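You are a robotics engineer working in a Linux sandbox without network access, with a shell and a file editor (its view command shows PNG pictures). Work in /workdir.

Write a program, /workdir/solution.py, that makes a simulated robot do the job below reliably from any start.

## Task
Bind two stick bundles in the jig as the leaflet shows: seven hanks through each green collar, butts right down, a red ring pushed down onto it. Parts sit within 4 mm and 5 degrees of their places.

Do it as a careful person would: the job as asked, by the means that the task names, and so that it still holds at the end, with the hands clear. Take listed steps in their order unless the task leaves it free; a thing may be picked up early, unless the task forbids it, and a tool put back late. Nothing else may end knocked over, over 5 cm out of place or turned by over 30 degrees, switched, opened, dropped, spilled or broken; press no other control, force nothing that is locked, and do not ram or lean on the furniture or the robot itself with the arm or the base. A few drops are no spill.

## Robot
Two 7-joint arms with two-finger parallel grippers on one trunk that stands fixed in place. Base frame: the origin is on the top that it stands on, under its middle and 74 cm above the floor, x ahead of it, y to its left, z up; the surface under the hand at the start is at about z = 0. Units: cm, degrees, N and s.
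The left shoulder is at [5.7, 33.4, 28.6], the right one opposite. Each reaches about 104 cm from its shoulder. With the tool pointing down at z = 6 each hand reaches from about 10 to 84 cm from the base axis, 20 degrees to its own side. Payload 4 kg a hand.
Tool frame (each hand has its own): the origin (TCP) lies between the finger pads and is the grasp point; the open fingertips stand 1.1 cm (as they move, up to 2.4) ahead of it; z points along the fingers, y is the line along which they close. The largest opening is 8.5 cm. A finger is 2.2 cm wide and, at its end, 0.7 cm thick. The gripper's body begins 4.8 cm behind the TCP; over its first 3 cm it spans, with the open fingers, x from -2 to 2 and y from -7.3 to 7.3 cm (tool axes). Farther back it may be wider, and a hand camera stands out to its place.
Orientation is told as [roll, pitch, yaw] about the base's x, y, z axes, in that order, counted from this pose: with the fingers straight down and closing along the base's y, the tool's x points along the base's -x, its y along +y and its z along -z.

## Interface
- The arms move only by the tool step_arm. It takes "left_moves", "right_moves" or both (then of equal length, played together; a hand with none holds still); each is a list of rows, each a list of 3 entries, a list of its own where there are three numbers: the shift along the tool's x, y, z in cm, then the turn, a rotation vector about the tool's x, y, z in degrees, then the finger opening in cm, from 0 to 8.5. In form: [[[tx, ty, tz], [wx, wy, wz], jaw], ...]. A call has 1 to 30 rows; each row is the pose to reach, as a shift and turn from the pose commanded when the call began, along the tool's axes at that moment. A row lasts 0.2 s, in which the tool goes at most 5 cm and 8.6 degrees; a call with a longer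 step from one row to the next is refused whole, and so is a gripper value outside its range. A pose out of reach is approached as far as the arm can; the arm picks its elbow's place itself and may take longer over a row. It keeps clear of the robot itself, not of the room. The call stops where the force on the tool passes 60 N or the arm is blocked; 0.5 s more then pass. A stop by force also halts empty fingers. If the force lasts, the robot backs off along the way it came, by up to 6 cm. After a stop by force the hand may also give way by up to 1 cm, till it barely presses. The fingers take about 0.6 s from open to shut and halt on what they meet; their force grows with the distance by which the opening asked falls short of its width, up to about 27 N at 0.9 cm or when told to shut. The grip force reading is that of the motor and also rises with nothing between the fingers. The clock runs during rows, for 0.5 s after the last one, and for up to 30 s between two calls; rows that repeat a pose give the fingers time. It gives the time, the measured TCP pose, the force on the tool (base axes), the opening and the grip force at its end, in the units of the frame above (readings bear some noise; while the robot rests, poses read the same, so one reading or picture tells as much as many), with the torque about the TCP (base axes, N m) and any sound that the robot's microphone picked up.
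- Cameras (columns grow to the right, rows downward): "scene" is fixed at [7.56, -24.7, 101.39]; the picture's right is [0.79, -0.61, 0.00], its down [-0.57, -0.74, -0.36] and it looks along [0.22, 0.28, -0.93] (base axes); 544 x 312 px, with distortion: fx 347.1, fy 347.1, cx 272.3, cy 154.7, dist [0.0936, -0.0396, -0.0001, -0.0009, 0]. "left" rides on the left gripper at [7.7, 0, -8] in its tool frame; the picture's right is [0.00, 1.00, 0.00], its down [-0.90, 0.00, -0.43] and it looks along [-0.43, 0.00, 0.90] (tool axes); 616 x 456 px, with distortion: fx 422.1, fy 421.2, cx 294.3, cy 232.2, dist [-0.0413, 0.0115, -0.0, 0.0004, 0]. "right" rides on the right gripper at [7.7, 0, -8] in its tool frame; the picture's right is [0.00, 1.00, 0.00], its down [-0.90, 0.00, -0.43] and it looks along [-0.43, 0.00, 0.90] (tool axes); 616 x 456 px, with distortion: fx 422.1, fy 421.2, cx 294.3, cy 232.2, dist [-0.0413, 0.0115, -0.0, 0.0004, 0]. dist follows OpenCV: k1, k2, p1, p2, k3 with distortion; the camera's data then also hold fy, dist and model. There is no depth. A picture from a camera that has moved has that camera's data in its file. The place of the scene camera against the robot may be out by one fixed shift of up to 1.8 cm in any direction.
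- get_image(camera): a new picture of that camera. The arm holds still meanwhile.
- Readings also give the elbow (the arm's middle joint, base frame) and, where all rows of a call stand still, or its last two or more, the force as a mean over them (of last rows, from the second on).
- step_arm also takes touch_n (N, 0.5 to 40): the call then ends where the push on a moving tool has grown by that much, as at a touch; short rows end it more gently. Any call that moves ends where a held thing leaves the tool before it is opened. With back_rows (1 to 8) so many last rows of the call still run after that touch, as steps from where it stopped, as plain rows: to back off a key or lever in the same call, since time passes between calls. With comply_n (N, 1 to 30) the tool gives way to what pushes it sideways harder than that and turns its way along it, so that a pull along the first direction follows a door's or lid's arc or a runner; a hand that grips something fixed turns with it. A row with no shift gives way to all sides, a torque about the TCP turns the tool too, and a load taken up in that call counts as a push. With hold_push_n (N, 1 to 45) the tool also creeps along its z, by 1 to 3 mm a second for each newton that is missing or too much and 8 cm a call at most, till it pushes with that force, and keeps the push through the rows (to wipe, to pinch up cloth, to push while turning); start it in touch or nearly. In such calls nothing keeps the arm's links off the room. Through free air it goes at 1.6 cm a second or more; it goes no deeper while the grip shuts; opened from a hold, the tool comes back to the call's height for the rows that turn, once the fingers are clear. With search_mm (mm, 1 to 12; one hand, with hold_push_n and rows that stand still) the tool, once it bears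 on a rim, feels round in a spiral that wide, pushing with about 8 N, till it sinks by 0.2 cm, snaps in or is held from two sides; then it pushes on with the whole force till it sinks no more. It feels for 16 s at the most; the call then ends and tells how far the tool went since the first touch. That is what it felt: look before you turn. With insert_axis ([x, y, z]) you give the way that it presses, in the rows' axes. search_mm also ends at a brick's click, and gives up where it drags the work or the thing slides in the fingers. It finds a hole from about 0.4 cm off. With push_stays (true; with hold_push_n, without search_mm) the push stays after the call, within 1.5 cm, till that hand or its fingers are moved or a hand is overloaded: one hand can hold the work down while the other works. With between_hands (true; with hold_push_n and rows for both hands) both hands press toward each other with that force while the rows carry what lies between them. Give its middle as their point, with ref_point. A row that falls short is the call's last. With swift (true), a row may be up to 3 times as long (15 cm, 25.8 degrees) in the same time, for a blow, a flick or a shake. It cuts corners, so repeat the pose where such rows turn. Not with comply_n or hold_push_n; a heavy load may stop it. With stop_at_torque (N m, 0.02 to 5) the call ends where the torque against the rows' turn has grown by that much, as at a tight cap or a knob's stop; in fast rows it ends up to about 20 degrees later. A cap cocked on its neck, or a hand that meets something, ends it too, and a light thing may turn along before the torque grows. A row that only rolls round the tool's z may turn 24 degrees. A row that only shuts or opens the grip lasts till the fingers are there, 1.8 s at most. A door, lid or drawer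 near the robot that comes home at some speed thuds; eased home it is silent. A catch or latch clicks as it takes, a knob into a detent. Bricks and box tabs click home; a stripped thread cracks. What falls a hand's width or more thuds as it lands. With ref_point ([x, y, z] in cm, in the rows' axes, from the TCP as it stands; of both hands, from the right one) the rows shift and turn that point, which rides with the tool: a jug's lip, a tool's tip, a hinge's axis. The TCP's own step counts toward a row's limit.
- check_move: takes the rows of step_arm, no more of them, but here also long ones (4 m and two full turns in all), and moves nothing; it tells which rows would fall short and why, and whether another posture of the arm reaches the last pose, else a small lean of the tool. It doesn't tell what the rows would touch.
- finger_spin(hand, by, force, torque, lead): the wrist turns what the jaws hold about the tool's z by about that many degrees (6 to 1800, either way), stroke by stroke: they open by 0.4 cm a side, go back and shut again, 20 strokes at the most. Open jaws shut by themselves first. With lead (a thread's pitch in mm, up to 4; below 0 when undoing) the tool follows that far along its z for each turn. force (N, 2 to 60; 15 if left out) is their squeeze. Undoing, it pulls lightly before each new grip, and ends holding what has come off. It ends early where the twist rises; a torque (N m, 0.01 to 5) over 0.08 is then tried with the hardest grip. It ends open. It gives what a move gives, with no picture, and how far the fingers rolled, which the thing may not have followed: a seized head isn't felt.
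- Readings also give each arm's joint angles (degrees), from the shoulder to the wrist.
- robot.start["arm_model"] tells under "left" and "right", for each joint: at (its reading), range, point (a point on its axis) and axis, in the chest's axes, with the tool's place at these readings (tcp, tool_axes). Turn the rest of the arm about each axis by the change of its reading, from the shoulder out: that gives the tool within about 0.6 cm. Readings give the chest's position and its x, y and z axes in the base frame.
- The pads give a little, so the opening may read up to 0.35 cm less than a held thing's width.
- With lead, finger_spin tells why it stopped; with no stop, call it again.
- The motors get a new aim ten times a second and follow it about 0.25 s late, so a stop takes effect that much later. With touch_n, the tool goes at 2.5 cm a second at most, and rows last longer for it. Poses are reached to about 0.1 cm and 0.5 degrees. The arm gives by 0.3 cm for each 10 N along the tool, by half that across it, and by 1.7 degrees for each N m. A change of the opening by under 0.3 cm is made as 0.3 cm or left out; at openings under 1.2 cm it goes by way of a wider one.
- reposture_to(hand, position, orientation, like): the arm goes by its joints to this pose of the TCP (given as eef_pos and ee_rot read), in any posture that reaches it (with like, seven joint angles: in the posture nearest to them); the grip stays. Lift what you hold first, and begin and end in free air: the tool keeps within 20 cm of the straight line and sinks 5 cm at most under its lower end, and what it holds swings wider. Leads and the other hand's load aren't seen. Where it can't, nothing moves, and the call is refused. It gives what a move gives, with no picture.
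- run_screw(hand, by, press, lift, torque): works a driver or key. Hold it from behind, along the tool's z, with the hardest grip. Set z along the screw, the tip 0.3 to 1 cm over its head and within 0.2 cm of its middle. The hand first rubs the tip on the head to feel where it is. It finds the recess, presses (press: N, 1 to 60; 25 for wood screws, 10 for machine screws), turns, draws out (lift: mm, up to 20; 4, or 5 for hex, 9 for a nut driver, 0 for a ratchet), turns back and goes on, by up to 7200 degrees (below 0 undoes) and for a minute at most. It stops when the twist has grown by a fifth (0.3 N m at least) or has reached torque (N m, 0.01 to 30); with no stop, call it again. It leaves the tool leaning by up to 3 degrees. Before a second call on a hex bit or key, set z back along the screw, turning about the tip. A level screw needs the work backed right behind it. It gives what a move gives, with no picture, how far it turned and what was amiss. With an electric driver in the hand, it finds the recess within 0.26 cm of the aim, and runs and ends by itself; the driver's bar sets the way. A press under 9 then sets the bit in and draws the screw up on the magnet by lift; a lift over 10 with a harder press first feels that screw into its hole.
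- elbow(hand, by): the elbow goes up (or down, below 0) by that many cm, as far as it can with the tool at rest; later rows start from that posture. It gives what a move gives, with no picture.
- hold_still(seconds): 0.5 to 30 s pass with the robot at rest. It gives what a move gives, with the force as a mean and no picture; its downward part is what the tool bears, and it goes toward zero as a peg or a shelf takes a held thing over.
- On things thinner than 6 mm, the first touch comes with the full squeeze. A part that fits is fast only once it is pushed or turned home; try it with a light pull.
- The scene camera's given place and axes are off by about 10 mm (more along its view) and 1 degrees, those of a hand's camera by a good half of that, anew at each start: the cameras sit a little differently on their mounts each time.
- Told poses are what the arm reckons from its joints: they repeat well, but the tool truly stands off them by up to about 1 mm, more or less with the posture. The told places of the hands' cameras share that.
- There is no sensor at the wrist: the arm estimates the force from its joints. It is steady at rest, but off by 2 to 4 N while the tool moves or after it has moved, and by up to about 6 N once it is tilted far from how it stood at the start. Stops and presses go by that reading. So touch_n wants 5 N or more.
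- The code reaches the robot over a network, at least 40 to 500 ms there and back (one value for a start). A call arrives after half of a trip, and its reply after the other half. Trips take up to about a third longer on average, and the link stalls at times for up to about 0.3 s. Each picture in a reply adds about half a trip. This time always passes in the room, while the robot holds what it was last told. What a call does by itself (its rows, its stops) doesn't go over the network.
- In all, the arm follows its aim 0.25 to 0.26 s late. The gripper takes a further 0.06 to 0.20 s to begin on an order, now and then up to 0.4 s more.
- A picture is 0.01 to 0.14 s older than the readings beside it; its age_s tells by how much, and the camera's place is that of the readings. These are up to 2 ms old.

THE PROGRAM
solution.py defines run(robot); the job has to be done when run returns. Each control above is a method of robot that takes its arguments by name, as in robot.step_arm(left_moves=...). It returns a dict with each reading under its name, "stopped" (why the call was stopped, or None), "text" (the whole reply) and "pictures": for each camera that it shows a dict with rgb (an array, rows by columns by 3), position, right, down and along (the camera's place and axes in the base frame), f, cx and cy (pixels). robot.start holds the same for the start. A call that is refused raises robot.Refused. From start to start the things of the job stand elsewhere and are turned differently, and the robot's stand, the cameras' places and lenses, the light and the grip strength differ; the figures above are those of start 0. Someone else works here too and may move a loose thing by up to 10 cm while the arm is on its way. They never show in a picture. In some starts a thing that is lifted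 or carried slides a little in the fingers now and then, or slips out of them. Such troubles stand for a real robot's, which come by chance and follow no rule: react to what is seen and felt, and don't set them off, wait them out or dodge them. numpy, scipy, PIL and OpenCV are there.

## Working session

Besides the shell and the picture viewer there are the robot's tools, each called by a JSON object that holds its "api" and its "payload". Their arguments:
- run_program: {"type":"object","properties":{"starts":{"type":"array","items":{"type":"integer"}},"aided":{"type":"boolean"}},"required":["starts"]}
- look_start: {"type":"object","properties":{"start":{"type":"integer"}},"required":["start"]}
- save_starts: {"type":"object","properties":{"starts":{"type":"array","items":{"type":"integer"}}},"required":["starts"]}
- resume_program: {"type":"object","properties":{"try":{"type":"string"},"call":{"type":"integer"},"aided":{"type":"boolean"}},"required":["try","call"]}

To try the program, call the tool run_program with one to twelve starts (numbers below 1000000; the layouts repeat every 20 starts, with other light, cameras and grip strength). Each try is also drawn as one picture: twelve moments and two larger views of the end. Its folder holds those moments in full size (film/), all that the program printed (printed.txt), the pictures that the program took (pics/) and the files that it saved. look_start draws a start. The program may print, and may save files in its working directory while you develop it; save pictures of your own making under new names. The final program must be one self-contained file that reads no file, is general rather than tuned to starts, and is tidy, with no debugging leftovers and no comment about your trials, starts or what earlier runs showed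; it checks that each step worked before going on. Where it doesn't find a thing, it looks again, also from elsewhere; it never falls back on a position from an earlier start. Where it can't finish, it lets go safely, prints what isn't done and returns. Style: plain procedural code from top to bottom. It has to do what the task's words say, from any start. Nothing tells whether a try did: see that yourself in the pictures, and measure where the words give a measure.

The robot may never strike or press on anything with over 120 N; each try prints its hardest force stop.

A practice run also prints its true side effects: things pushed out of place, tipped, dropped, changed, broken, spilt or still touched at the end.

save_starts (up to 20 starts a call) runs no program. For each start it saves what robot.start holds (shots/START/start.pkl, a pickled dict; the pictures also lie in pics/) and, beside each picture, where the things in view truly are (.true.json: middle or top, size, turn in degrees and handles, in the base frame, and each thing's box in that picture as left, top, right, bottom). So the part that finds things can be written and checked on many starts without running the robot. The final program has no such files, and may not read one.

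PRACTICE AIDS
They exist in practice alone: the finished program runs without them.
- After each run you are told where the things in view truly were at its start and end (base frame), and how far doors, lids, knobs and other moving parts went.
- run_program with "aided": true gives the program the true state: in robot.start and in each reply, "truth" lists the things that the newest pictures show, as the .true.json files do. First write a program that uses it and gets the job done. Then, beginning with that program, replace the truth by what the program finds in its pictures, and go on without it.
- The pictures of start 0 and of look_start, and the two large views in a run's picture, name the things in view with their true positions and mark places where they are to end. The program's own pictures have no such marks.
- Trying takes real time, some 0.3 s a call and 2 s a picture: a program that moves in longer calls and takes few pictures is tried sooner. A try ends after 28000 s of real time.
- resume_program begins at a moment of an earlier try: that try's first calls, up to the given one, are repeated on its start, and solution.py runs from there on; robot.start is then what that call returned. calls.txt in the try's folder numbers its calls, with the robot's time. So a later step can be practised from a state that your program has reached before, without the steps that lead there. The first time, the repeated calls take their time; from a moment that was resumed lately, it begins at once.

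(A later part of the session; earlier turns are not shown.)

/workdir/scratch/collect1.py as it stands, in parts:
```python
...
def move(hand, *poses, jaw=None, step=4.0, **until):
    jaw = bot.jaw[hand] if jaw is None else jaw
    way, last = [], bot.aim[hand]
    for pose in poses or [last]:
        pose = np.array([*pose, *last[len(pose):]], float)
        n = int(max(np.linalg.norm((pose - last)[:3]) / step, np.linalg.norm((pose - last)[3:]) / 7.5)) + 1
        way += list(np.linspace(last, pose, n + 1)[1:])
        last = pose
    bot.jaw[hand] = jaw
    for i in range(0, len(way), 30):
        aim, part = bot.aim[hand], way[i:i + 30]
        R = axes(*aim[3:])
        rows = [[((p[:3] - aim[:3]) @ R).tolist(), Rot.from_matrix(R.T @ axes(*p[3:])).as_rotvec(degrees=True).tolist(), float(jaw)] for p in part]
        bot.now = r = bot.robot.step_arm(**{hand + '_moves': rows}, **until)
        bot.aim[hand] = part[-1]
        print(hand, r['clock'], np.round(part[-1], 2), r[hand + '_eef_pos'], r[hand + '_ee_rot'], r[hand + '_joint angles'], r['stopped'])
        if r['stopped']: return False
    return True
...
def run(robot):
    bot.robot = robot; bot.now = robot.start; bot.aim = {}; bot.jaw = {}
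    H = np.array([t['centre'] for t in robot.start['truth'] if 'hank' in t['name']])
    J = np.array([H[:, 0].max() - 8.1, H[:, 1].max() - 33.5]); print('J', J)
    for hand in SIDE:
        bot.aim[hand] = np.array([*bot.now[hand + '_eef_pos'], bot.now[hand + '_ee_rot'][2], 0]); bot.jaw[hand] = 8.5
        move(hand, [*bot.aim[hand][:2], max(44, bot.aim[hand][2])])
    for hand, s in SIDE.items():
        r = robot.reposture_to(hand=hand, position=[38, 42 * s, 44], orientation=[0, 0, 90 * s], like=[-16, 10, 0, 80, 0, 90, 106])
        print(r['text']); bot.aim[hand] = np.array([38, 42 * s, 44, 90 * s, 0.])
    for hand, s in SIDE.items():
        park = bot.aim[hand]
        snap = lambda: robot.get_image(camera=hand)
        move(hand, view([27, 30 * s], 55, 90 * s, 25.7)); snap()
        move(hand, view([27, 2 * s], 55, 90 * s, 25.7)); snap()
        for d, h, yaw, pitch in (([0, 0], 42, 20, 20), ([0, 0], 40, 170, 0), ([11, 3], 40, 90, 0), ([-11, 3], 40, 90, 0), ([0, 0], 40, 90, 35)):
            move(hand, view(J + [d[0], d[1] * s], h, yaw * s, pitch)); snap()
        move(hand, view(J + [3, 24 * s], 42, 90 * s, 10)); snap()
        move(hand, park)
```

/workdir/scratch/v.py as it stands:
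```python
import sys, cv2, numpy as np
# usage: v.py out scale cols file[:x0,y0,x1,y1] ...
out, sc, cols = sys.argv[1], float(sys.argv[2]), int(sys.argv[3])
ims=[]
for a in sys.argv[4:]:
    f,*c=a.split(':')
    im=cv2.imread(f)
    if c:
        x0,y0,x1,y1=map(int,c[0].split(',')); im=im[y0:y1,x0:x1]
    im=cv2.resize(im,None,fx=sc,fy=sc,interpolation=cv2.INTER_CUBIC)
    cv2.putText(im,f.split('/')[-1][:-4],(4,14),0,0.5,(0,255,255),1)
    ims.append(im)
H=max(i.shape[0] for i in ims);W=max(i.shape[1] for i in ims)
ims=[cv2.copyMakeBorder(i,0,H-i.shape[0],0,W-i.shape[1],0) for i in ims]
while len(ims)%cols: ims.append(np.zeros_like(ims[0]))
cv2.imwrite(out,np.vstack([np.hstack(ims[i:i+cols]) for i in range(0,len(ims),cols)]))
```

{"api": "run_program", "payload": {"starts": [0,2,6,9], "aided": true}}

```text
start 0: the program ran to its end; ended at 57 s after 38 calls; force stops 0; side effects: none; picture: runs/008_start0/film.png
truly, at the start (base frame, cm): palm stick hank middle [37.6, 24.5, 13.3], turned -90.0 degrees; palm stick hank middle [37.6, 19.5, 13.3], turned -90.0 degrees; palm stick hank middle [37.6, 14.5, 13.3], turned -90.0 degrees; palm stick hank middle [37.6, 9.5, 13.3], turned -90.0 degrees; palm stick hank middle [32.6, 22.0, 13.3], turned -90.0 degrees; palm stick hank middle [32.6, 17.0, 13.3], turned -90.0 degrees; palm stick hank middle [32.6, 12.0, 13.3], turned -90.0 degrees; green raffia collar middle [12.1, -1.6, 1.4], turned 6.0 degrees; red raffia ring middle [22.7, 25.0, 0.8], turned -13.0 degrees; palm stick hank middle [37.6, -27.5, 13.3], turned -90.0 degrees; palm stick hank middle [37.6, -32.5, 13.3], turned -90.0 degrees; palm stick hank middle [37.6, -37.5, 13.3], turned -90.0 degrees; palm stick hank middle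 [37.6, -42.5, 13.3], turned -90.0 degrees; palm stick hank middle [32.6, -30.0, 13.3], turned -90.0 degrees; palm stick hank middle [32.6, -35.0, 13.3], turned -90.0 degrees; palm stick hank middle [32.6, -40.0, 13.3], turned -90.0 degrees
truly, at the end (base frame, cm): palm stick hank middle [37.6, 24.5, 13.3], turned -90.0 degrees; palm stick hank middle [37.6, 19.5, 13.3], turned -90.0 degrees; palm stick hank middle [37.6, 14.5, 13.3], turned -90.0 degrees; palm stick hank middle [37.6, 9.5, 13.3], turned -90.0 degrees; palm stick hank middle [32.6, 22.0, 13.3], turned -90.0 degrees; palm stick hank middle [32.6, 17.0, 13.3], turned -90.0 degrees; palm stick hank middle [32.6, 12.0, 13.3], turned -90.0 degrees; green raffia collar middle [12.1, -1.6, 1.4], turned 6.0 degrees; red raffia ring middle [22.7, 25.0, 0.8], turned -13.0 degrees; palm stick hank middle [37.6, -27.5, 13.3], turned -90.0 degrees; palm stick hank middle [37.6, -32.5, 13.3], turned -90.0 degrees; palm stick hank middle [37.6, -37.5, 13.3], turned -90.0 degrees; palm stick hank middle [37.6, -42.5, 13.3], turned -90.0 degrees; palm stick hank middle [32.6, -30.0, 13.3], turned -90.0 degrees; palm stick hank middle [32.6, -35.0, 13.3], turned -90.0 degrees; palm stick hank middle [32.6, -40.0, 13.3], turned -90.0 degrees
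8]
chest axes: [[1.0, -0.0001, 0.0], [0.0001, 1.0, 0.0], [0.0, 0.0, 1.0]]
left 10.9 [27.   33.5  44.45 90.   25.7 ] [26.97, 33.54, 44.5] [-0.4, 25.7, 89.9] [-24.8, -9.0, 7.4, 94.9, -21.6, 106.7, 118.1] None
left 13.8 [27.    5.5  44.45 90.   25.7 ] [27.01, 5.57, 44.45] [0.0, 25.8, 90.0] [-11.2, -9.8, -34.7, 93.7, -29.2, 83.9, 66.8] None
left 17.2 [29.81 -8.89 31.85 20.   20.  ] [29.87, -8.84, 31.89] [0.1, 20.2, 20.2] [22.6, 36.4, -50.2, 69.0, 6.9, 86.9, 92.5] None
left 22.1 [ 40.85 -11.    32.   170.     0.  ] [40.83, -10.96, 32.07] [0.0, 0.2, 170.1] [47.8, 36.1, -8.3, 53.5, 5.0, 90.5, -44.6] None
left 25.0 [ 40.5  -17.52  32.    90.     0.  ] [40.46, -17.54, 32.05] [0.1, 0.0, 89.7] [49.4, 47.4, -22.2, 34.2, 16.3, 100.3, 28.5] None
left 27.6 [ 18.5  -17.52  32.    90.     0.  ] [18.5, -17.57, 31.91] [0.0, 0.0, 89.9] [62.8, 31.8, -24.9, 64.0, 12.8, 86.8, 4.9] None
left 29.9 [29.5  -0.71 29.03 90.   35.  ] [29.52, -0.71, 28.98] [-0.1, 35.0, 90.1] [-10.9, 4.7, -47.3, 118.1, -37.0, 43.1, 78.3] None
left 31.4 [32.5   9.41 32.78 90.   10.  ] [32.57, 9.45, 32.8] [0.1, 10.2, 90.2] [-6.4, 4.4, -43.1, 100.3, -5.6, 70.5, 55.0] None
left 33.9 [38. 42. 44. 90.  0.] [38.03, 42.02, 43.99] [0.0, 0.2, 90.1] [-30.2, 3.5, -15.3, 78.7, 0.8, 98.0, 104.9] None
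right 35.2 [ 27.   -33.5   44.45 -90.    25.7 ] [27.08, -33.47, 44.47] [0.1, 25.6, -90.0] [-26.3, -8.7, 6.0, 94.7, -21.6, 106.9, 118.1] None
right 38.2 [ 27.    -5.5   44.45 -90.    25.7 ] [27.04, -5.56, 44.39] [0.1, 25.7, -89.9] [-12.9, -9.9, -36.1, 93.7, -29.4, 84.1, 67.2] None
right 41.6 [ 29.81  -9.11  31.85 -20.    20.  ] [29.79, -9.1, 31.8] [0.2, 20.0, -19.8] [-3.8, 17.9, -46.2, 92.5, -4.8, 84.3, 119.0] None
right 46.5 [  40.85   -7.     32.   -170.      0.  ] [40.78, -7.01, 31.97] [0.0, -0.2, -170.1] [21.5, 18.9, -21.3, 82.6, 6.7, 79.9, -33.1] None
right 49.4 [ 40.5   -0.48  32.   -90.     0.  ] [40.53, -0.44, 32.0] [0.3, 0.0, -90.0] [20.6, 27.1, -37.6, 74.5, 16.4, 83.6, 33.0] None
right 51.3 [ 18.5   -0.48  32.   -90.     0.  ] [18.37, -0.54, 32.08] [0.3, 0.0, -90.0] [29.1, 9.4, -46.6, 97.0, 7.3, 76.6, 12.9] None
right 53.7 [ 29.5  -17.29  29.03 -90.    35.  ] [29.53, -17.28, 29.05] [0.0, 35.0, -89.7] [27.0, -6.1, 29.5, 126.2, -35.6, 65.6, 109.6] None
right 55.1 [ 32.5  -27.41  32.78 -90.    10.  ] [32.51, -27.48, 32.83] [0.0, 10.3, -90.2] [25.5, -6.8, 22.7, 109.4, -7.9, 76.4, 88.7] None
right 56.9 [ 38. -42.  44. -90.   0.] [37.94, -42.05, 44.02] [-0.1, 0.0, -90.1] [15.7, 2.4, 33.9, 80.0, -1.3, 98.1, 107.9] None

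start 2: the program ran to its end; ended at 83 s after 38 calls; force stops 0; side effects: none; picture: runs/008_start2/film.png
truly, at the start (base frame, cm): palm stick hank middle [42.6, 34.5, 13.3], turned -90.0 degrees; palm stick hank middle [42.6, 29.5, 13.3], turned -90.0 degrees; palm stick hank middle [42.6, 24.5, 13.3], turned -90.0 degrees; palm stick hank middle [42.6, 19.5, 13.3], turned -90.0 degrees; palm stick hank middle [37.6, 32.0, 13.3], turned -90.0 degrees; palm stick hank middle [37.6, 27.0, 13.3], turned -90.0 degrees; palm stick hank middle [37.6, 22.0, 13.3], turned -90.0 degrees; green raffia collar middle [19.1, 17.2, 1.4], turned -4.0 degrees; red raffia ring middle [17.0, 32.1, 0.8], turned 118.0 degrees; palm stick hank middle [42.6, -17.5, 13.3], turned -90.0 degrees; palm stick hank middle [42.6, -22.5, 13.3], turned -90.0 degrees; palm stick hank middle [42.6, -27.5, 13.3], turned -90.0 degrees; palm stick hank middle [42.6, -32.5, 13.3], turned -90.0 degrees; palm stick hank middle [37.6, -20.0, 13.3], turned -90.0 degrees; palm stick hank middle [37.6, -25.0, 13.3], turned -90.0 degrees; palm stick hank middle [37.6, -30.0, 13.3], turned -90.0 degrees
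truly, at the end (base frame, cm): palm stick hank middle [42.6, 34.5, 13.3], turned -90.0 degrees; palm stick hank middle [42.6, 29.5, 13.3], turned -90.0 degrees; palm stick hank middle [42.6, 24.5, 13.3], turned -90.0 degrees; palm stick hank middle [42.6, 19.5, 13.3], turned -90.0 degrees; palm stick hank middle [37.6, 32.0, 13.3], turned -90.0 degrees; palm stick hank middle [37.6, 27.0, 13.3], turned -90.0 degrees; palm stick hank middle [37.6, 22.0, 13.3], turned -90.0 degrees; green raffia collar middle [19.1, 17.2, 1.4], turned -4.0 degrees; red raffia ring middle [17.0, 32.1, 0.8], turned 118.0 degrees; palm stick hank middle [42.6, -17.5, 13.3], turned -90.0 degrees; palm stick hank middle [42.6, -22.5, 13.3], turned -90.0 degrees; palm stick hank middle [42.6, -27.5, 13.3], turned -90.0 degrees; palm stick hank middle [42.6, -32.5, 13.3], turned -90.0 degrees; palm stick hank middle [37.6, -20.0, 13.3], turned -90.0 degrees; palm stick hank middle [37.6, -25.0, 13.3], turned -90.0 degrees; palm stick hank middle [37.6, -30.0, 13.3], turned -90.0 degrees
0.01, 28.59]
chest axes: [[1.0, -0.0001, 0.0], [0.0001, 1.0, 0.0], [0.0, 0.0, 1.0]]
left 22.0 [27.   33.5  44.45 90.   25.7 ] [26.98, 33.43, 44.5] [-0.3, 25.6, 90.2] [-25.6, -9.0, 6.6, 94.8, -21.6, 106.8, 117.8] None
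left 25.9 [27.    5.5  44.45 90.   25.7 ] [27.05, 5.59, 44.51] [0.0, 25.5, 90.2] [-12.2, -9.7, -35.7, 93.4, -29.0, 84.2, 66.5] None
left 30.4 [34.81  1.11 31.85 20.   20.  ] [34.8, 1.11, 31.92] [0.0, 20.1, 20.0] [9.2, 30.8, -46.1, 75.8, 2.5, 88.2, 107.6] None
left 36.2 [ 45.85  -1.    32.   170.     0.  ] [45.88, -1.04, 31.99] [0.1, -0.1, 170.1] [35.9, 30.5, -8.3, 63.5, 4.1, 86.4, -33.4] None
left 40.0 [45.5  -7.52 32.   90.    0.  ] [45.44, -7.49, 32.09] [-0.1, -0.2, 89.9] [35.4, 38.8, -24.7, 51.3, 15.4, 92.5, 35.6] None
left 43.6 [23.5  -7.52 32.   90.    0.  ] [23.48, -7.53, 32.05] [-0.1, -0.2, 90.0] [46.8, 21.1, -29.3, 80.9, 10.4, 80.9, 13.9] None
left 46.8 [34.5   9.29 29.03 90.   35.  ] [34.56, 9.28, 29.04] [-0.3, 35.1, 89.9] [-30.0, 5.5, -44.4, 117.2, -37.3, 55.5, 96.8] None
left 50.0 [37.5  19.41 32.78 90.   10.  ] [37.45, 19.34, 32.78] [-0.1, 10.2, 90.0] [-24.0, 4.8, -41.4, 99.9, -6.8, 73.5, 74.6] None
left 53.1 [38. 42. 44. 90.  0.] [37.89, 41.98, 43.98] [0.1, 0.1, 90.1] [-39.0, 3.8, -25.1, 78.7, 1.6, 98.0, 104.1] None
right 54.9 [ 27.   -33.5   44.45 -90.    25.7 ] [27.01, -33.44, 44.52] [0.4, 25.6, -89.8] [-25.3, -9.0, 6.8, 94.8, -21.6, 106.8, 118.0] None
right 58.0 [ 27.    -5.5   44.45 -90.    25.7 ] [26.93, -5.47, 44.46] [-0.1, 25.5, -90.0] [-11.9, -9.7, -35.7, 93.4, -29.0, 84.1, 66.5] None
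right 61.6 [ 34.81   0.89  31.85 -20.    20.  ] [34.79, 0.9, 31.81] [0.1, 20.2, -19.8] [10.9, 33.3, -48.8, 73.4, 4.9, 88.4, 104.2] None
right 67.5 [  45.85    3.     32.   -170.      0.  ] [45.8, 3.04, 31.99] [0.0, 0.1, -170.1] [37.5, 32.4, -8.9, 60.3, 4.8, 87.6, -35.4] None
right 71.4 [ 45.5    9.52  32.   -90.     0.  ] [45.5, 9.51, 31.95] [0.1, -0.1, -90.0] [37.7, 41.3, -24.7, 46.9, 16.2, 94.4, 34.5] None
right 74.3 [ 23.5    9.52  32.   -90.     0.  ] [23.49, 9.49, 32.02] [0.2, -0.1, -90.0] [49.0, 23.4, -28.9, 77.6, 11.4, 81.9, 12.5] None
right 77.5 [ 34.5   -7.29  29.03 -90.    35.  ] [34.48, -7.32, 29.07] [0.1, 35.3, -90.0] [-27.1, 6.5, -45.9, 116.5, -36.8, 53.0, 93.0] None
right 80.0 [ 37.5  -17.41  32.78 -90.    10.  ] [37.54, -17.44, 32.79] [0.0, 10.1, -90.2] [-20.7, 6.0, -42.1, 98.9, -5.7, 73.0, 70.2] None
right 83.1 [ 38. -42.  44. -90.   0.] [37.99, -42.07, 44.0] [-0.2, 0.3, -89.8] [-38.2, 4.0, -24.2, 78.4, 1.5, 98.2, 104.5] None

start 6: the program ran to its end; ended at 79 s after 38 calls; force stops 0; side effects: none; picture: runs/008_start6/film.png
truly, at the start (base frame, cm): palm stick hank middle [32.6, 34.5, 13.3], turned -90.0 degrees; palm stick hank middle [32.6, 29.5, 13.3], turned -90.0 degrees; palm stick hank middle [32.6, 24.5, 13.3], turned -90.0 degrees; palm stick hank middle [32.6, 19.5, 13.3], turned -90.0 degrees; palm stick hank middle [27.6, 32.0, 13.3], turned -90.0 degrees; palm stick hank middle [27.6, 27.0, 13.3], turned -90.0 degrees; palm stick hank middle [27.6, 22.0, 13.3], turned -90.0 degrees; green raffia collar middle [17.4, 18.7, 1.4], turned 165.0 degrees; red raffia ring middle [6.2, 17.5, 0.8], turned -172.0 degrees; palm stick hank middle [32.6, -17.5, 13.3], turned -90.0 degrees; palm stick hank middle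 [32.6, -22.5, 13.3], turned -90.0 degrees; palm stick hank middle [32.6, -27.5, 13.3], turned -90.0 degrees; palm stick hank middle [32.6, -32.5, 13.3], turned -90.0 degrees; palm stick hank middle [27.6, -20.0, 13.3], turned -90.0 degrees; palm stick hank middle [27.6, -25.0, 13.3], turned -90.0 degrees; palm stick hank middle [27.6, -30.0, 13.3], turned -90.0 degrees
truly, at the end (base frame, cm): palm stick hank middle [32.6, 34.5, 13.3], turned -90.0 degrees; palm stick hank middle [32.6, 29.5, 13.3], turned -90.0 degrees; palm stick hank middle [32.6, 24.5, 13.3], turned -90.0 degrees; palm stick hank middle [32.6, 19.5, 13.3], turned -90.0 degrees; palm stick hank middle [27.6, 32.0, 13.3], turned -90.0 degrees; palm stick hank middle [27.6, 27.0, 13.3], turned -90.0 degrees; palm stick hank middle [27.6, 22.0, 13.3], turned -90.0 degrees; green raffia collar middle [17.4, 18.7, 1.4], turned 165.0 degrees; red raffia ring middle [6.2, 17.5, 0.8], turned -172.0 degrees; palm stick hank middle [32.6, -17.5, 13.3], turned -90.0 degrees; palm stick hank middle [32.6, -22.5, 13.3], turned -90.0 degrees; palm stick hank middle [32.6, -27.5, 13.3], turned -90.0 degrees; palm stick hank middle [32.6, -32.5, 13.3], turned -90.0 degrees; palm stick hank middle [27.6, -20.0, 13.3], turned -90.0 degrees; palm stick hank middle [27.6, -25.0, 13.3], turned -90.0 degrees; palm stick hank middle [27.6, -30.0, 13.3], turned -90.0 degrees
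01, -0.0, 28.58]
chest axes: [[1.0, 0.0, 0.0], [0.0, 1.0, 0.0], [0.0, 0.0, 1.0]]
left 21.6 [27.   33.5  44.45 90.   25.7 ] [26.96, 33.44, 44.41] [-0.2, 25.7, 89.9] [-25.8, -8.9, 6.4, 94.9, -21.6, 106.8, 118.1] None
left 25.1 [27.    5.5  44.45 90.   25.7 ] [27.04, 5.58, 44.47] [0.0, 25.7, 90.0] [-12.5, -9.8, -35.7, 93.5, -29.3, 84.1, 67.0] None
left 28.2 [24.81  1.11 31.85 20.   20.  ] [24.83, 1.13, 31.83] [0.1, 20.1, 20.2] [8.0, 20.8, -50.7, 90.7, -3.7, 80.4, 103.2] None
left 34.4 [ 35.85  -1.    32.   170.     0.  ] [35.78, -1.01, 32.06] [0.2, -0.1, 169.9] [34.9, 21.1, -20.2, 79.2, 7.0, 80.9, -44.8] None
left 37.8 [35.5  -7.52 32.   90.    0.  ] [35.48, -7.53, 32.01] [-0.2, -0.1, 90.1] [34.1, 30.8, -36.3, 68.4, 17.9, 86.1, 22.3] None
left 40.9 [13.5  -7.52 32.   90.    0.  ] [13.55, -7.58, 32.01] [-0.2, -0.1, 90.1] [49.0, 19.3, -42.6, 86.1, 13.3, 79.8, -2.5] None
left 43.8 [24.5   9.29 29.03 90.   35.  ] [24.57, 9.29, 29.02] [0.1, 35.1, 90.0] [33.4, -11.4, 13.1, 130.8, -38.5, 53.7, 91.3] None
left 46.5 [27.5  19.41 32.78 90.   10.  ] [27.48, 19.39, 32.79] [0.1, 10.1, 90.1] [28.5, -10.8, 6.4, 113.0, -8.5, 74.1, 69.7] None
left 49.1 [38. 42. 44. 90.  0.] [37.96, 42.13, 44.04] [-0.1, 0.3, 90.1] [12.6, 2.3, 31.0, 80.0, -1.5, 98.0, 108.2] None
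right 50.8 [ 27.   -33.5   44.45 -90.    25.7 ] [27.01, -33.47, 44.49] [0.0, 25.6, -90.3] [-24.8, -8.8, 7.2, 94.8, -21.5, 106.8, 117.5] None
right 54.3 [ 27.    -5.5   44.45 -90.    25.7 ] [27.05, -5.49, 44.48] [0.0, 25.6, -90.2] [-11.2, -9.6, -35.1, 93.4, -28.9, 83.9, 66.1] None
right 58.3 [ 24.81   0.89  31.85 -20.    20.  ] [24.86, 0.84, 31.84] [0.0, 20.0, -20.0] [11.3, 22.9, -50.7, 88.1, -2.2, 80.4, 100.2] None
right 63.6 [  35.85    3.     32.   -170.      0.  ] [35.86, 3.01, 31.96] [0.2, -0.2, -170.3] [39.0, 23.3, -17.4, 75.9, 6.8, 82.1, -46.3] None
right 67.0 [ 35.5    9.52  32.   -90.     0.  ] [35.49, 9.54, 32.06] [0.0, -0.2, -90.0] [37.7, 32.9, -33.8, 64.2, 17.7, 87.9, 22.2] None
right 69.5 [ 13.5    9.52  32.   -90.     0.  ] [13.43, 9.46, 32.0] [0.1, -0.2, -90.2] [54.0, 21.1, -37.9, 82.8, 13.0, 80.7, -2.3] None
right 72.6 [ 24.5   -7.29  29.03 -90.    35.  ] [24.52, -7.34, 29.05] [0.0, 35.4, -90.0] [33.3, -10.1, 9.1, 130.1, -40.1, 51.5, 89.2] None
right 75.3 [ 27.5  -17.41  32.78 -90.    10.  ] [27.49, -17.49, 32.69] [0.0, 9.9, -90.1] [28.7, -9.5, 3.0, 112.2, -8.8, 73.1, 66.4] None
right 78.8 [ 38. -42.  44. -90.   0.] [37.95, -41.96, 43.95] [-0.2, 0.1, -90.2] [11.3, 2.5, 29.2, 80.0, -1.2, 98.1, 107.5] None

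start 9: the program ran to its end; ended at 92 s after 38 calls; force stops 0; side effects: none; picture: runs/008_start9/film.png
truly, at the start (base frame, cm): palm stick hank middle [42.6, 44.5, 13.3], turned -90.0 degrees; palm stick hank middle [42.6, 39.5, 13.3], turned -90.0 degrees; palm stick hank middle [42.6, 34.5, 13.3], turned -90.0 degrees; palm stick hank middle [42.6, 29.5, 13.3], turned -90.0 degrees; palm stick hank middle [37.6, 42.0, 13.3], turned -90.0 degrees; palm stick hank middle [37.6, 37.0, 13.3], turned -90.0 degrees; palm stick hank middle [37.6, 32.0, 13.3], turned -90.0 degrees; green raffia collar middle [20.7, 14.5, 1.4], turned 12.0 degrees; red raffia ring middle [26.3, 38.0, 0.8], turned 51.0 degrees; palm stick hank middle [42.6, -7.5, 13.3], turned -90.0 degrees; palm stick hank middle [42.6, -12.5, 13.3], turned -90.0 degrees; palm stick hank middle [42.6, -17.5, 13.3], turned -90.0 degrees; palm stick hank middle [42.6, -22.5, 13.3], turned -90.0 degrees; palm stick hank middle [37.6, -10.0, 13.3], turned -90.0 degrees; palm stick hank middle [37.6, -15.0, 13.3], turned -90.0 degrees; palm stick hank middle [37.6, -20.0, 13.3], turned -90.0 degrees
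truly, at the end (base frame, cm): palm stick hank middle [42.6, 44.5, 13.3], turned -90.0 degrees; palm stick hank middle [42.6, 39.5, 13.3], turned -90.0 degrees; palm stick hank middle [42.6, 34.5, 13.3], turned -90.0 degrees; palm stick hank middle [42.6, 29.5, 13.3], turned -90.0 degrees; palm stick hank middle [37.6, 42.0, 13.3], turned -90.0 degrees; palm stick hank middle [37.6, 37.0, 13.3], turned -90.0 degrees; palm stick hank middle [37.6, 32.0, 13.3], turned -90.0 degrees; green raffia collar middle [20.7, 14.5, 1.4], turned 12.0 degrees; red raffia ring middle [26.3, 38.0, 0.8], turned 51.0 degrees; palm stick hank middle [42.6, -7.5, 13.3], turned -90.0 degrees; palm stick hank middle [42.6, -12.5, 13.3], turned -90.0 degrees; palm stick hank middle [42.6, -17.5, 13.3], turned -90.0 degrees; palm stick hank middle [42.6, -22.5, 13.3], turned -90.0 degrees; palm stick hank middle [37.6, -10.0, 13.3], turned -90.0 degrees; palm stick hank middle [37.6, -15.0, 13.3], turned -90.0 degrees; palm stick hank middle [37.6, -20.0, 13.3], turned -90.0 degrees
-0.0, 28.57]
chest axes: [[1.0, 0.0, 0.0], [0.0, 1.0, 0.0], [0.0, 0.0, 1.0]]
left 24.1 [27.   33.5  44.45 90.   25.7 ] [26.97, 33.45, 44.46] [-0.1, 25.5, 90.0] [-27.0, -8.9, 5.4, 94.8, -21.6, 106.9, 118.2] None
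left 28.1 [27.    5.5  44.45 90.   25.7 ] [27.06, 5.56, 44.4] [-0.1, 25.7, 90.0] [-13.6, -9.9, -36.5, 93.7, -29.6, 84.1, 67.3] None
left 32.6 [34.81 11.11 31.85 20.   20.  ] [34.83, 11.09, 31.83] [0.1, 19.9, 19.9] [-4.8, 22.8, -44.0, 86.2, -1.2, 87.9, 121.9] None
left 38.5 [ 45.85   9.    32.   170.     0.  ] [45.82, 8.96, 32.02] [0.0, -0.1, 170.0] [21.8, 22.4, -14.2, 76.7, 5.4, 81.6, -25.7] None
left 42.4 [45.5   2.48 32.   90.    0.  ] [45.51, 2.48, 31.95] [-0.2, 0.1, 90.1] [20.0, 29.4, -31.2, 69.2, 14.9, 85.0, 40.9] None
left 46.1 [23.5   2.48 32.   90.    0.  ] [23.58, 2.46, 32.03] [-0.1, 0.1, 90.0] [27.3, 8.9, -37.9, 96.4, 5.7, 76.4, 23.8] None
left 50.2 [34.5  19.29 29.03 90.   35.  ] [34.44, 19.27, 29.05] [-0.3, 34.9, 90.0] [-8.9, 2.2, -0.6, 118.9, -37.4, 69.1, 115.1] None
left 52.8 [37.5  29.41 32.78 90.   10.  ] [37.52, 29.41, 32.77] [-0.1, 10.4, 90.1] [-5.8, 1.4, -2.0, 102.3, -10.6, 77.1, 96.1] None
left 55.7 [38. 42. 44. 90.  0.] [37.91, 42.01, 44.01] [-0.2, 0.1, 90.0] [-11.9, 2.5, 4.5, 79.6, -0.3, 97.8, 106.3] None
right 57.6 [ 27.   -33.5   44.45 -90.    25.7 ] [27.03, -33.5, 44.47] [0.0, 25.7, -90.1] [-25.5, -8.7, 6.7, 94.7, -21.6, 106.9, 117.9] None
right 61.0 [ 27.    -5.5   44.45 -90.    25.7 ] [26.94, -5.42, 44.45] [-0.3, 25.5, -90.1] [-11.9, -9.5, -36.0, 93.2, -28.9, 84.2, 66.2] None
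right 64.7 [ 34.81  10.89  31.85 -20.    20.  ] [34.85, 10.94, 31.81] [-0.4, 20.0, -19.9] [26.0, 43.5, -49.2, 55.8, 11.5, 94.1, 94.3] None
right 70.7 [  45.85   13.     32.   -170.      0.  ] [45.9, 13.0, 32.04] [0.0, 0.1, -170.3] [46.6, 45.4, -7.8, 36.2, 5.6, 98.6, -41.5] None
right 79.5 [ 45.5   19.52  32.   -90.     0.  ] [45.5, 19.61, 31.84] [0.8, 1.0, -89.9] [53.7, 63.3, -98.2, 1.2, 97.8, 115.6, 35.1] None
right 82.8 [ 23.5   19.52  32.   -90.     0.  ] [23.43, 19.49, 31.97] [0.4, 0.0, -90.0] [45.6, 52.7, -81.1, 54.7, 54.7, 104.6, -11.9] None
right 85.8 [ 34.5    2.71  29.03 -90.    35.  ] [34.54, 2.68, 29.0] [0.2, 35.3, -89.8] [-18.2, 61.1, -111.6, 110.1, 61.8, 63.1, -11.1] None
right 88.2 [ 37.5   -7.41  32.78 -90.    10.  ] [37.49, -7.39, 32.78] [0.0, 10.5, -90.0] [-16.3, 51.4, -109.6, 92.2, 48.9, 93.2, 2.0] None
right 92.1 [ 38. -42.  44. -90.   0.] [37.99, -42.04, 43.99] [-0.1, 0.2, -90.0] [-73.7, 31.6, -104.8, 77.6, 32.0, 108.3, 67.6] None
```

```bash
cd /workdir; ls runs/008_start0/pics | grep png | tr '\n' ' '; python3 scratch/v.py scratch/a.png 0.75 4 $(ls runs/008_start0/pics/*.png | grep -v 000_)
```

```text
000_left.png 000_right.png 000_scene.png 007_left.png 010_left.png 012_left.png 015_left.png 017_left.png 020_left.png 022_left.png 024_left.png 028_right.png 030_right.png 033_right.png 035_right.png 038_right.png 040_right.png 042_right.png 045_right.png 
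```

View /workdir/scratch/a.png

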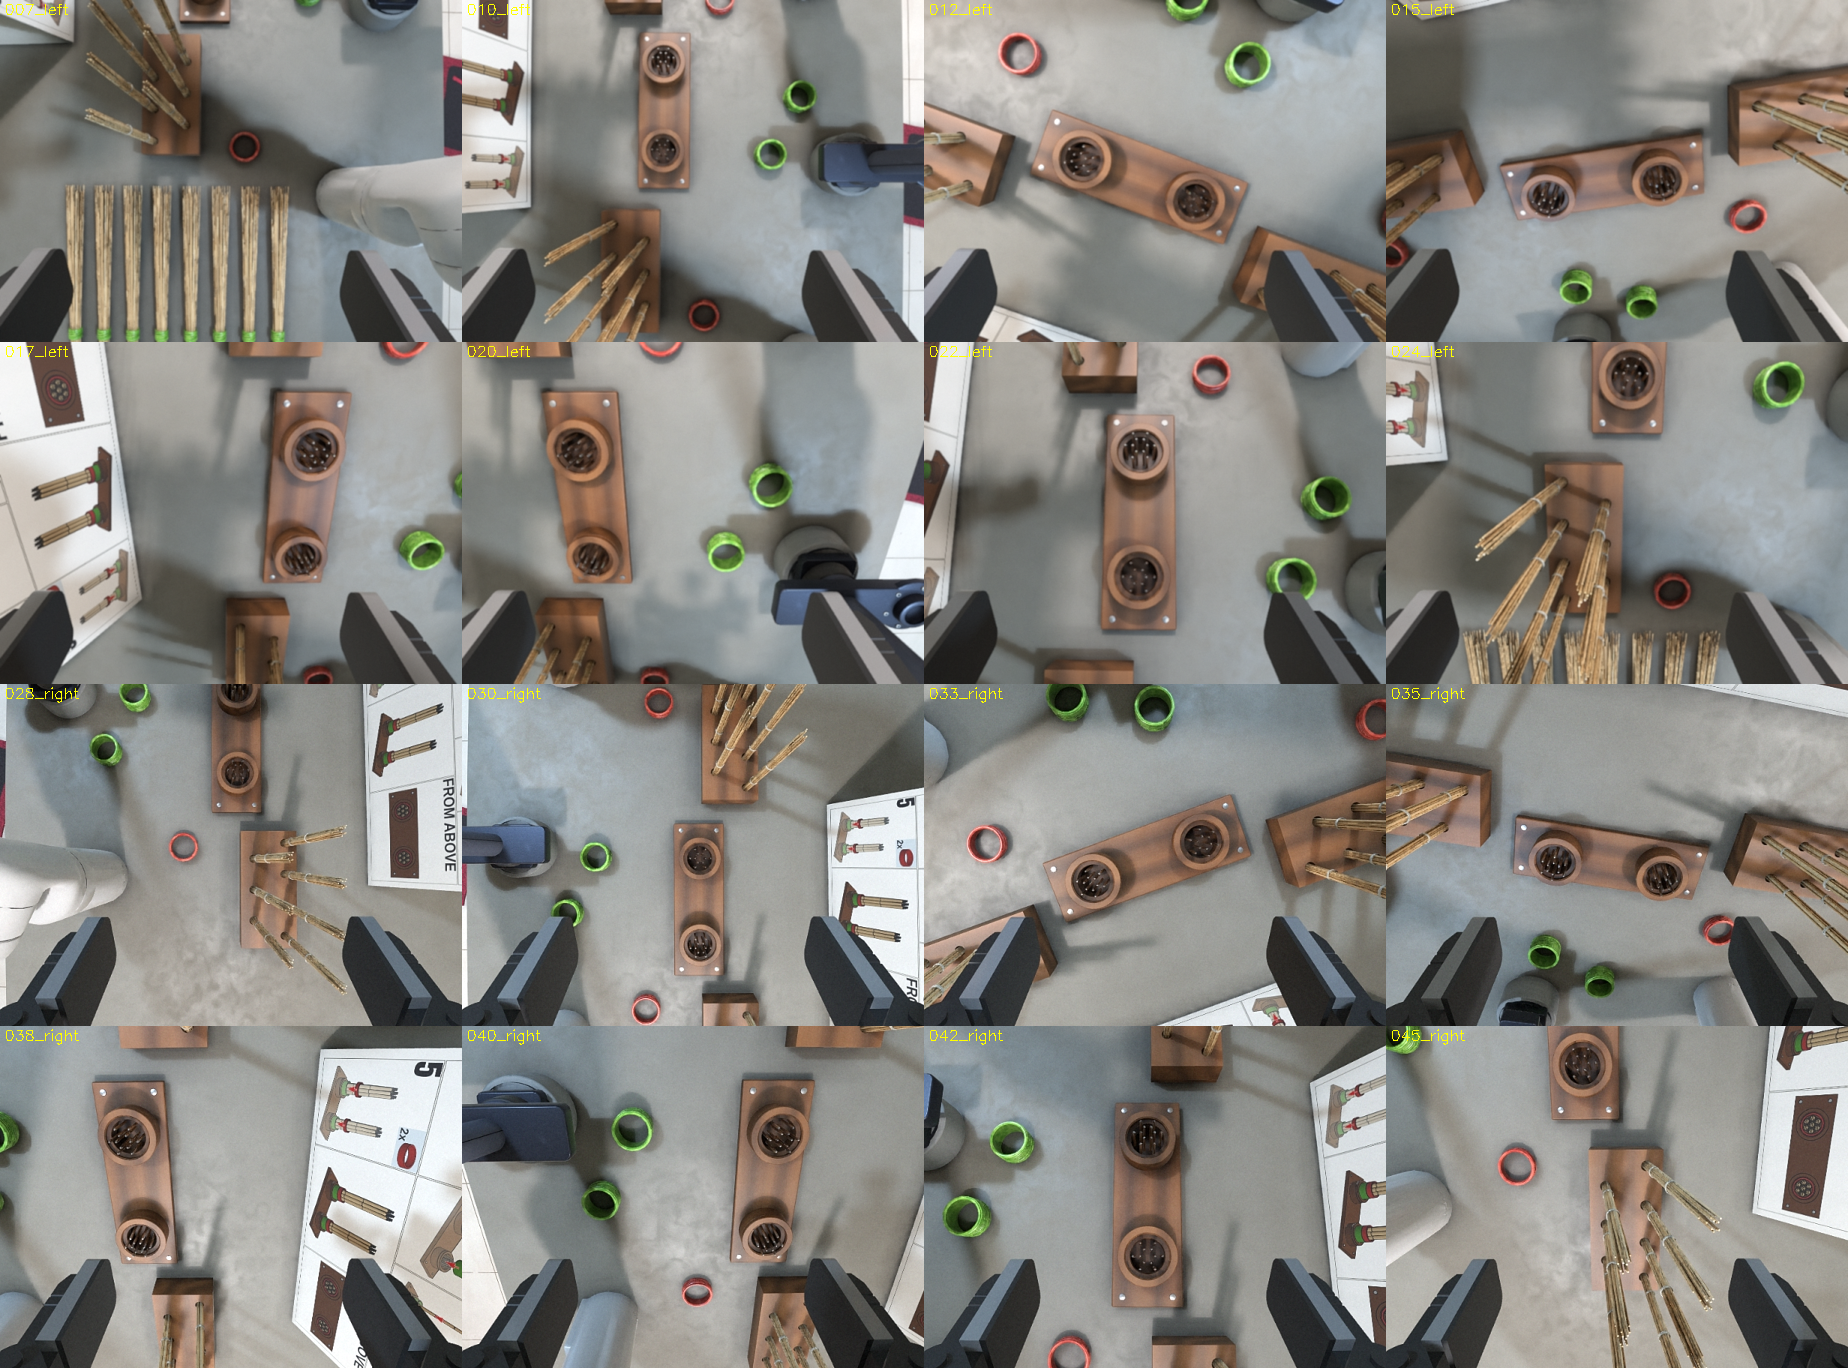

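```bash
cd /workdir; python3 - <<'E'
s=open('scratch/collect1.py').read()
s=s.replace("        print(hand, r['clock']","        if 0: print(hand, r['clock']").replace("print(r['text']); ","").replace("; print('J', J)","")
s=s.replace("(([0, 0], 42, 20, 20), ([0, 0], 40, 170, 0), ([11, 3], 40, 90, 0), ([-11, 3], 40, 90, 0), ([0, 0], 40, 90, 35))","(([0, 2], 42, 20, 20), ([0, 5], 41, 170, 5), ([11, 2], 41, 90, 18), ([-11, 2], 41, 90, 18), ([0, 9], 40, 90, 0))")
open('solution.py','w').write(s)
E
```

```text
(no output)
```

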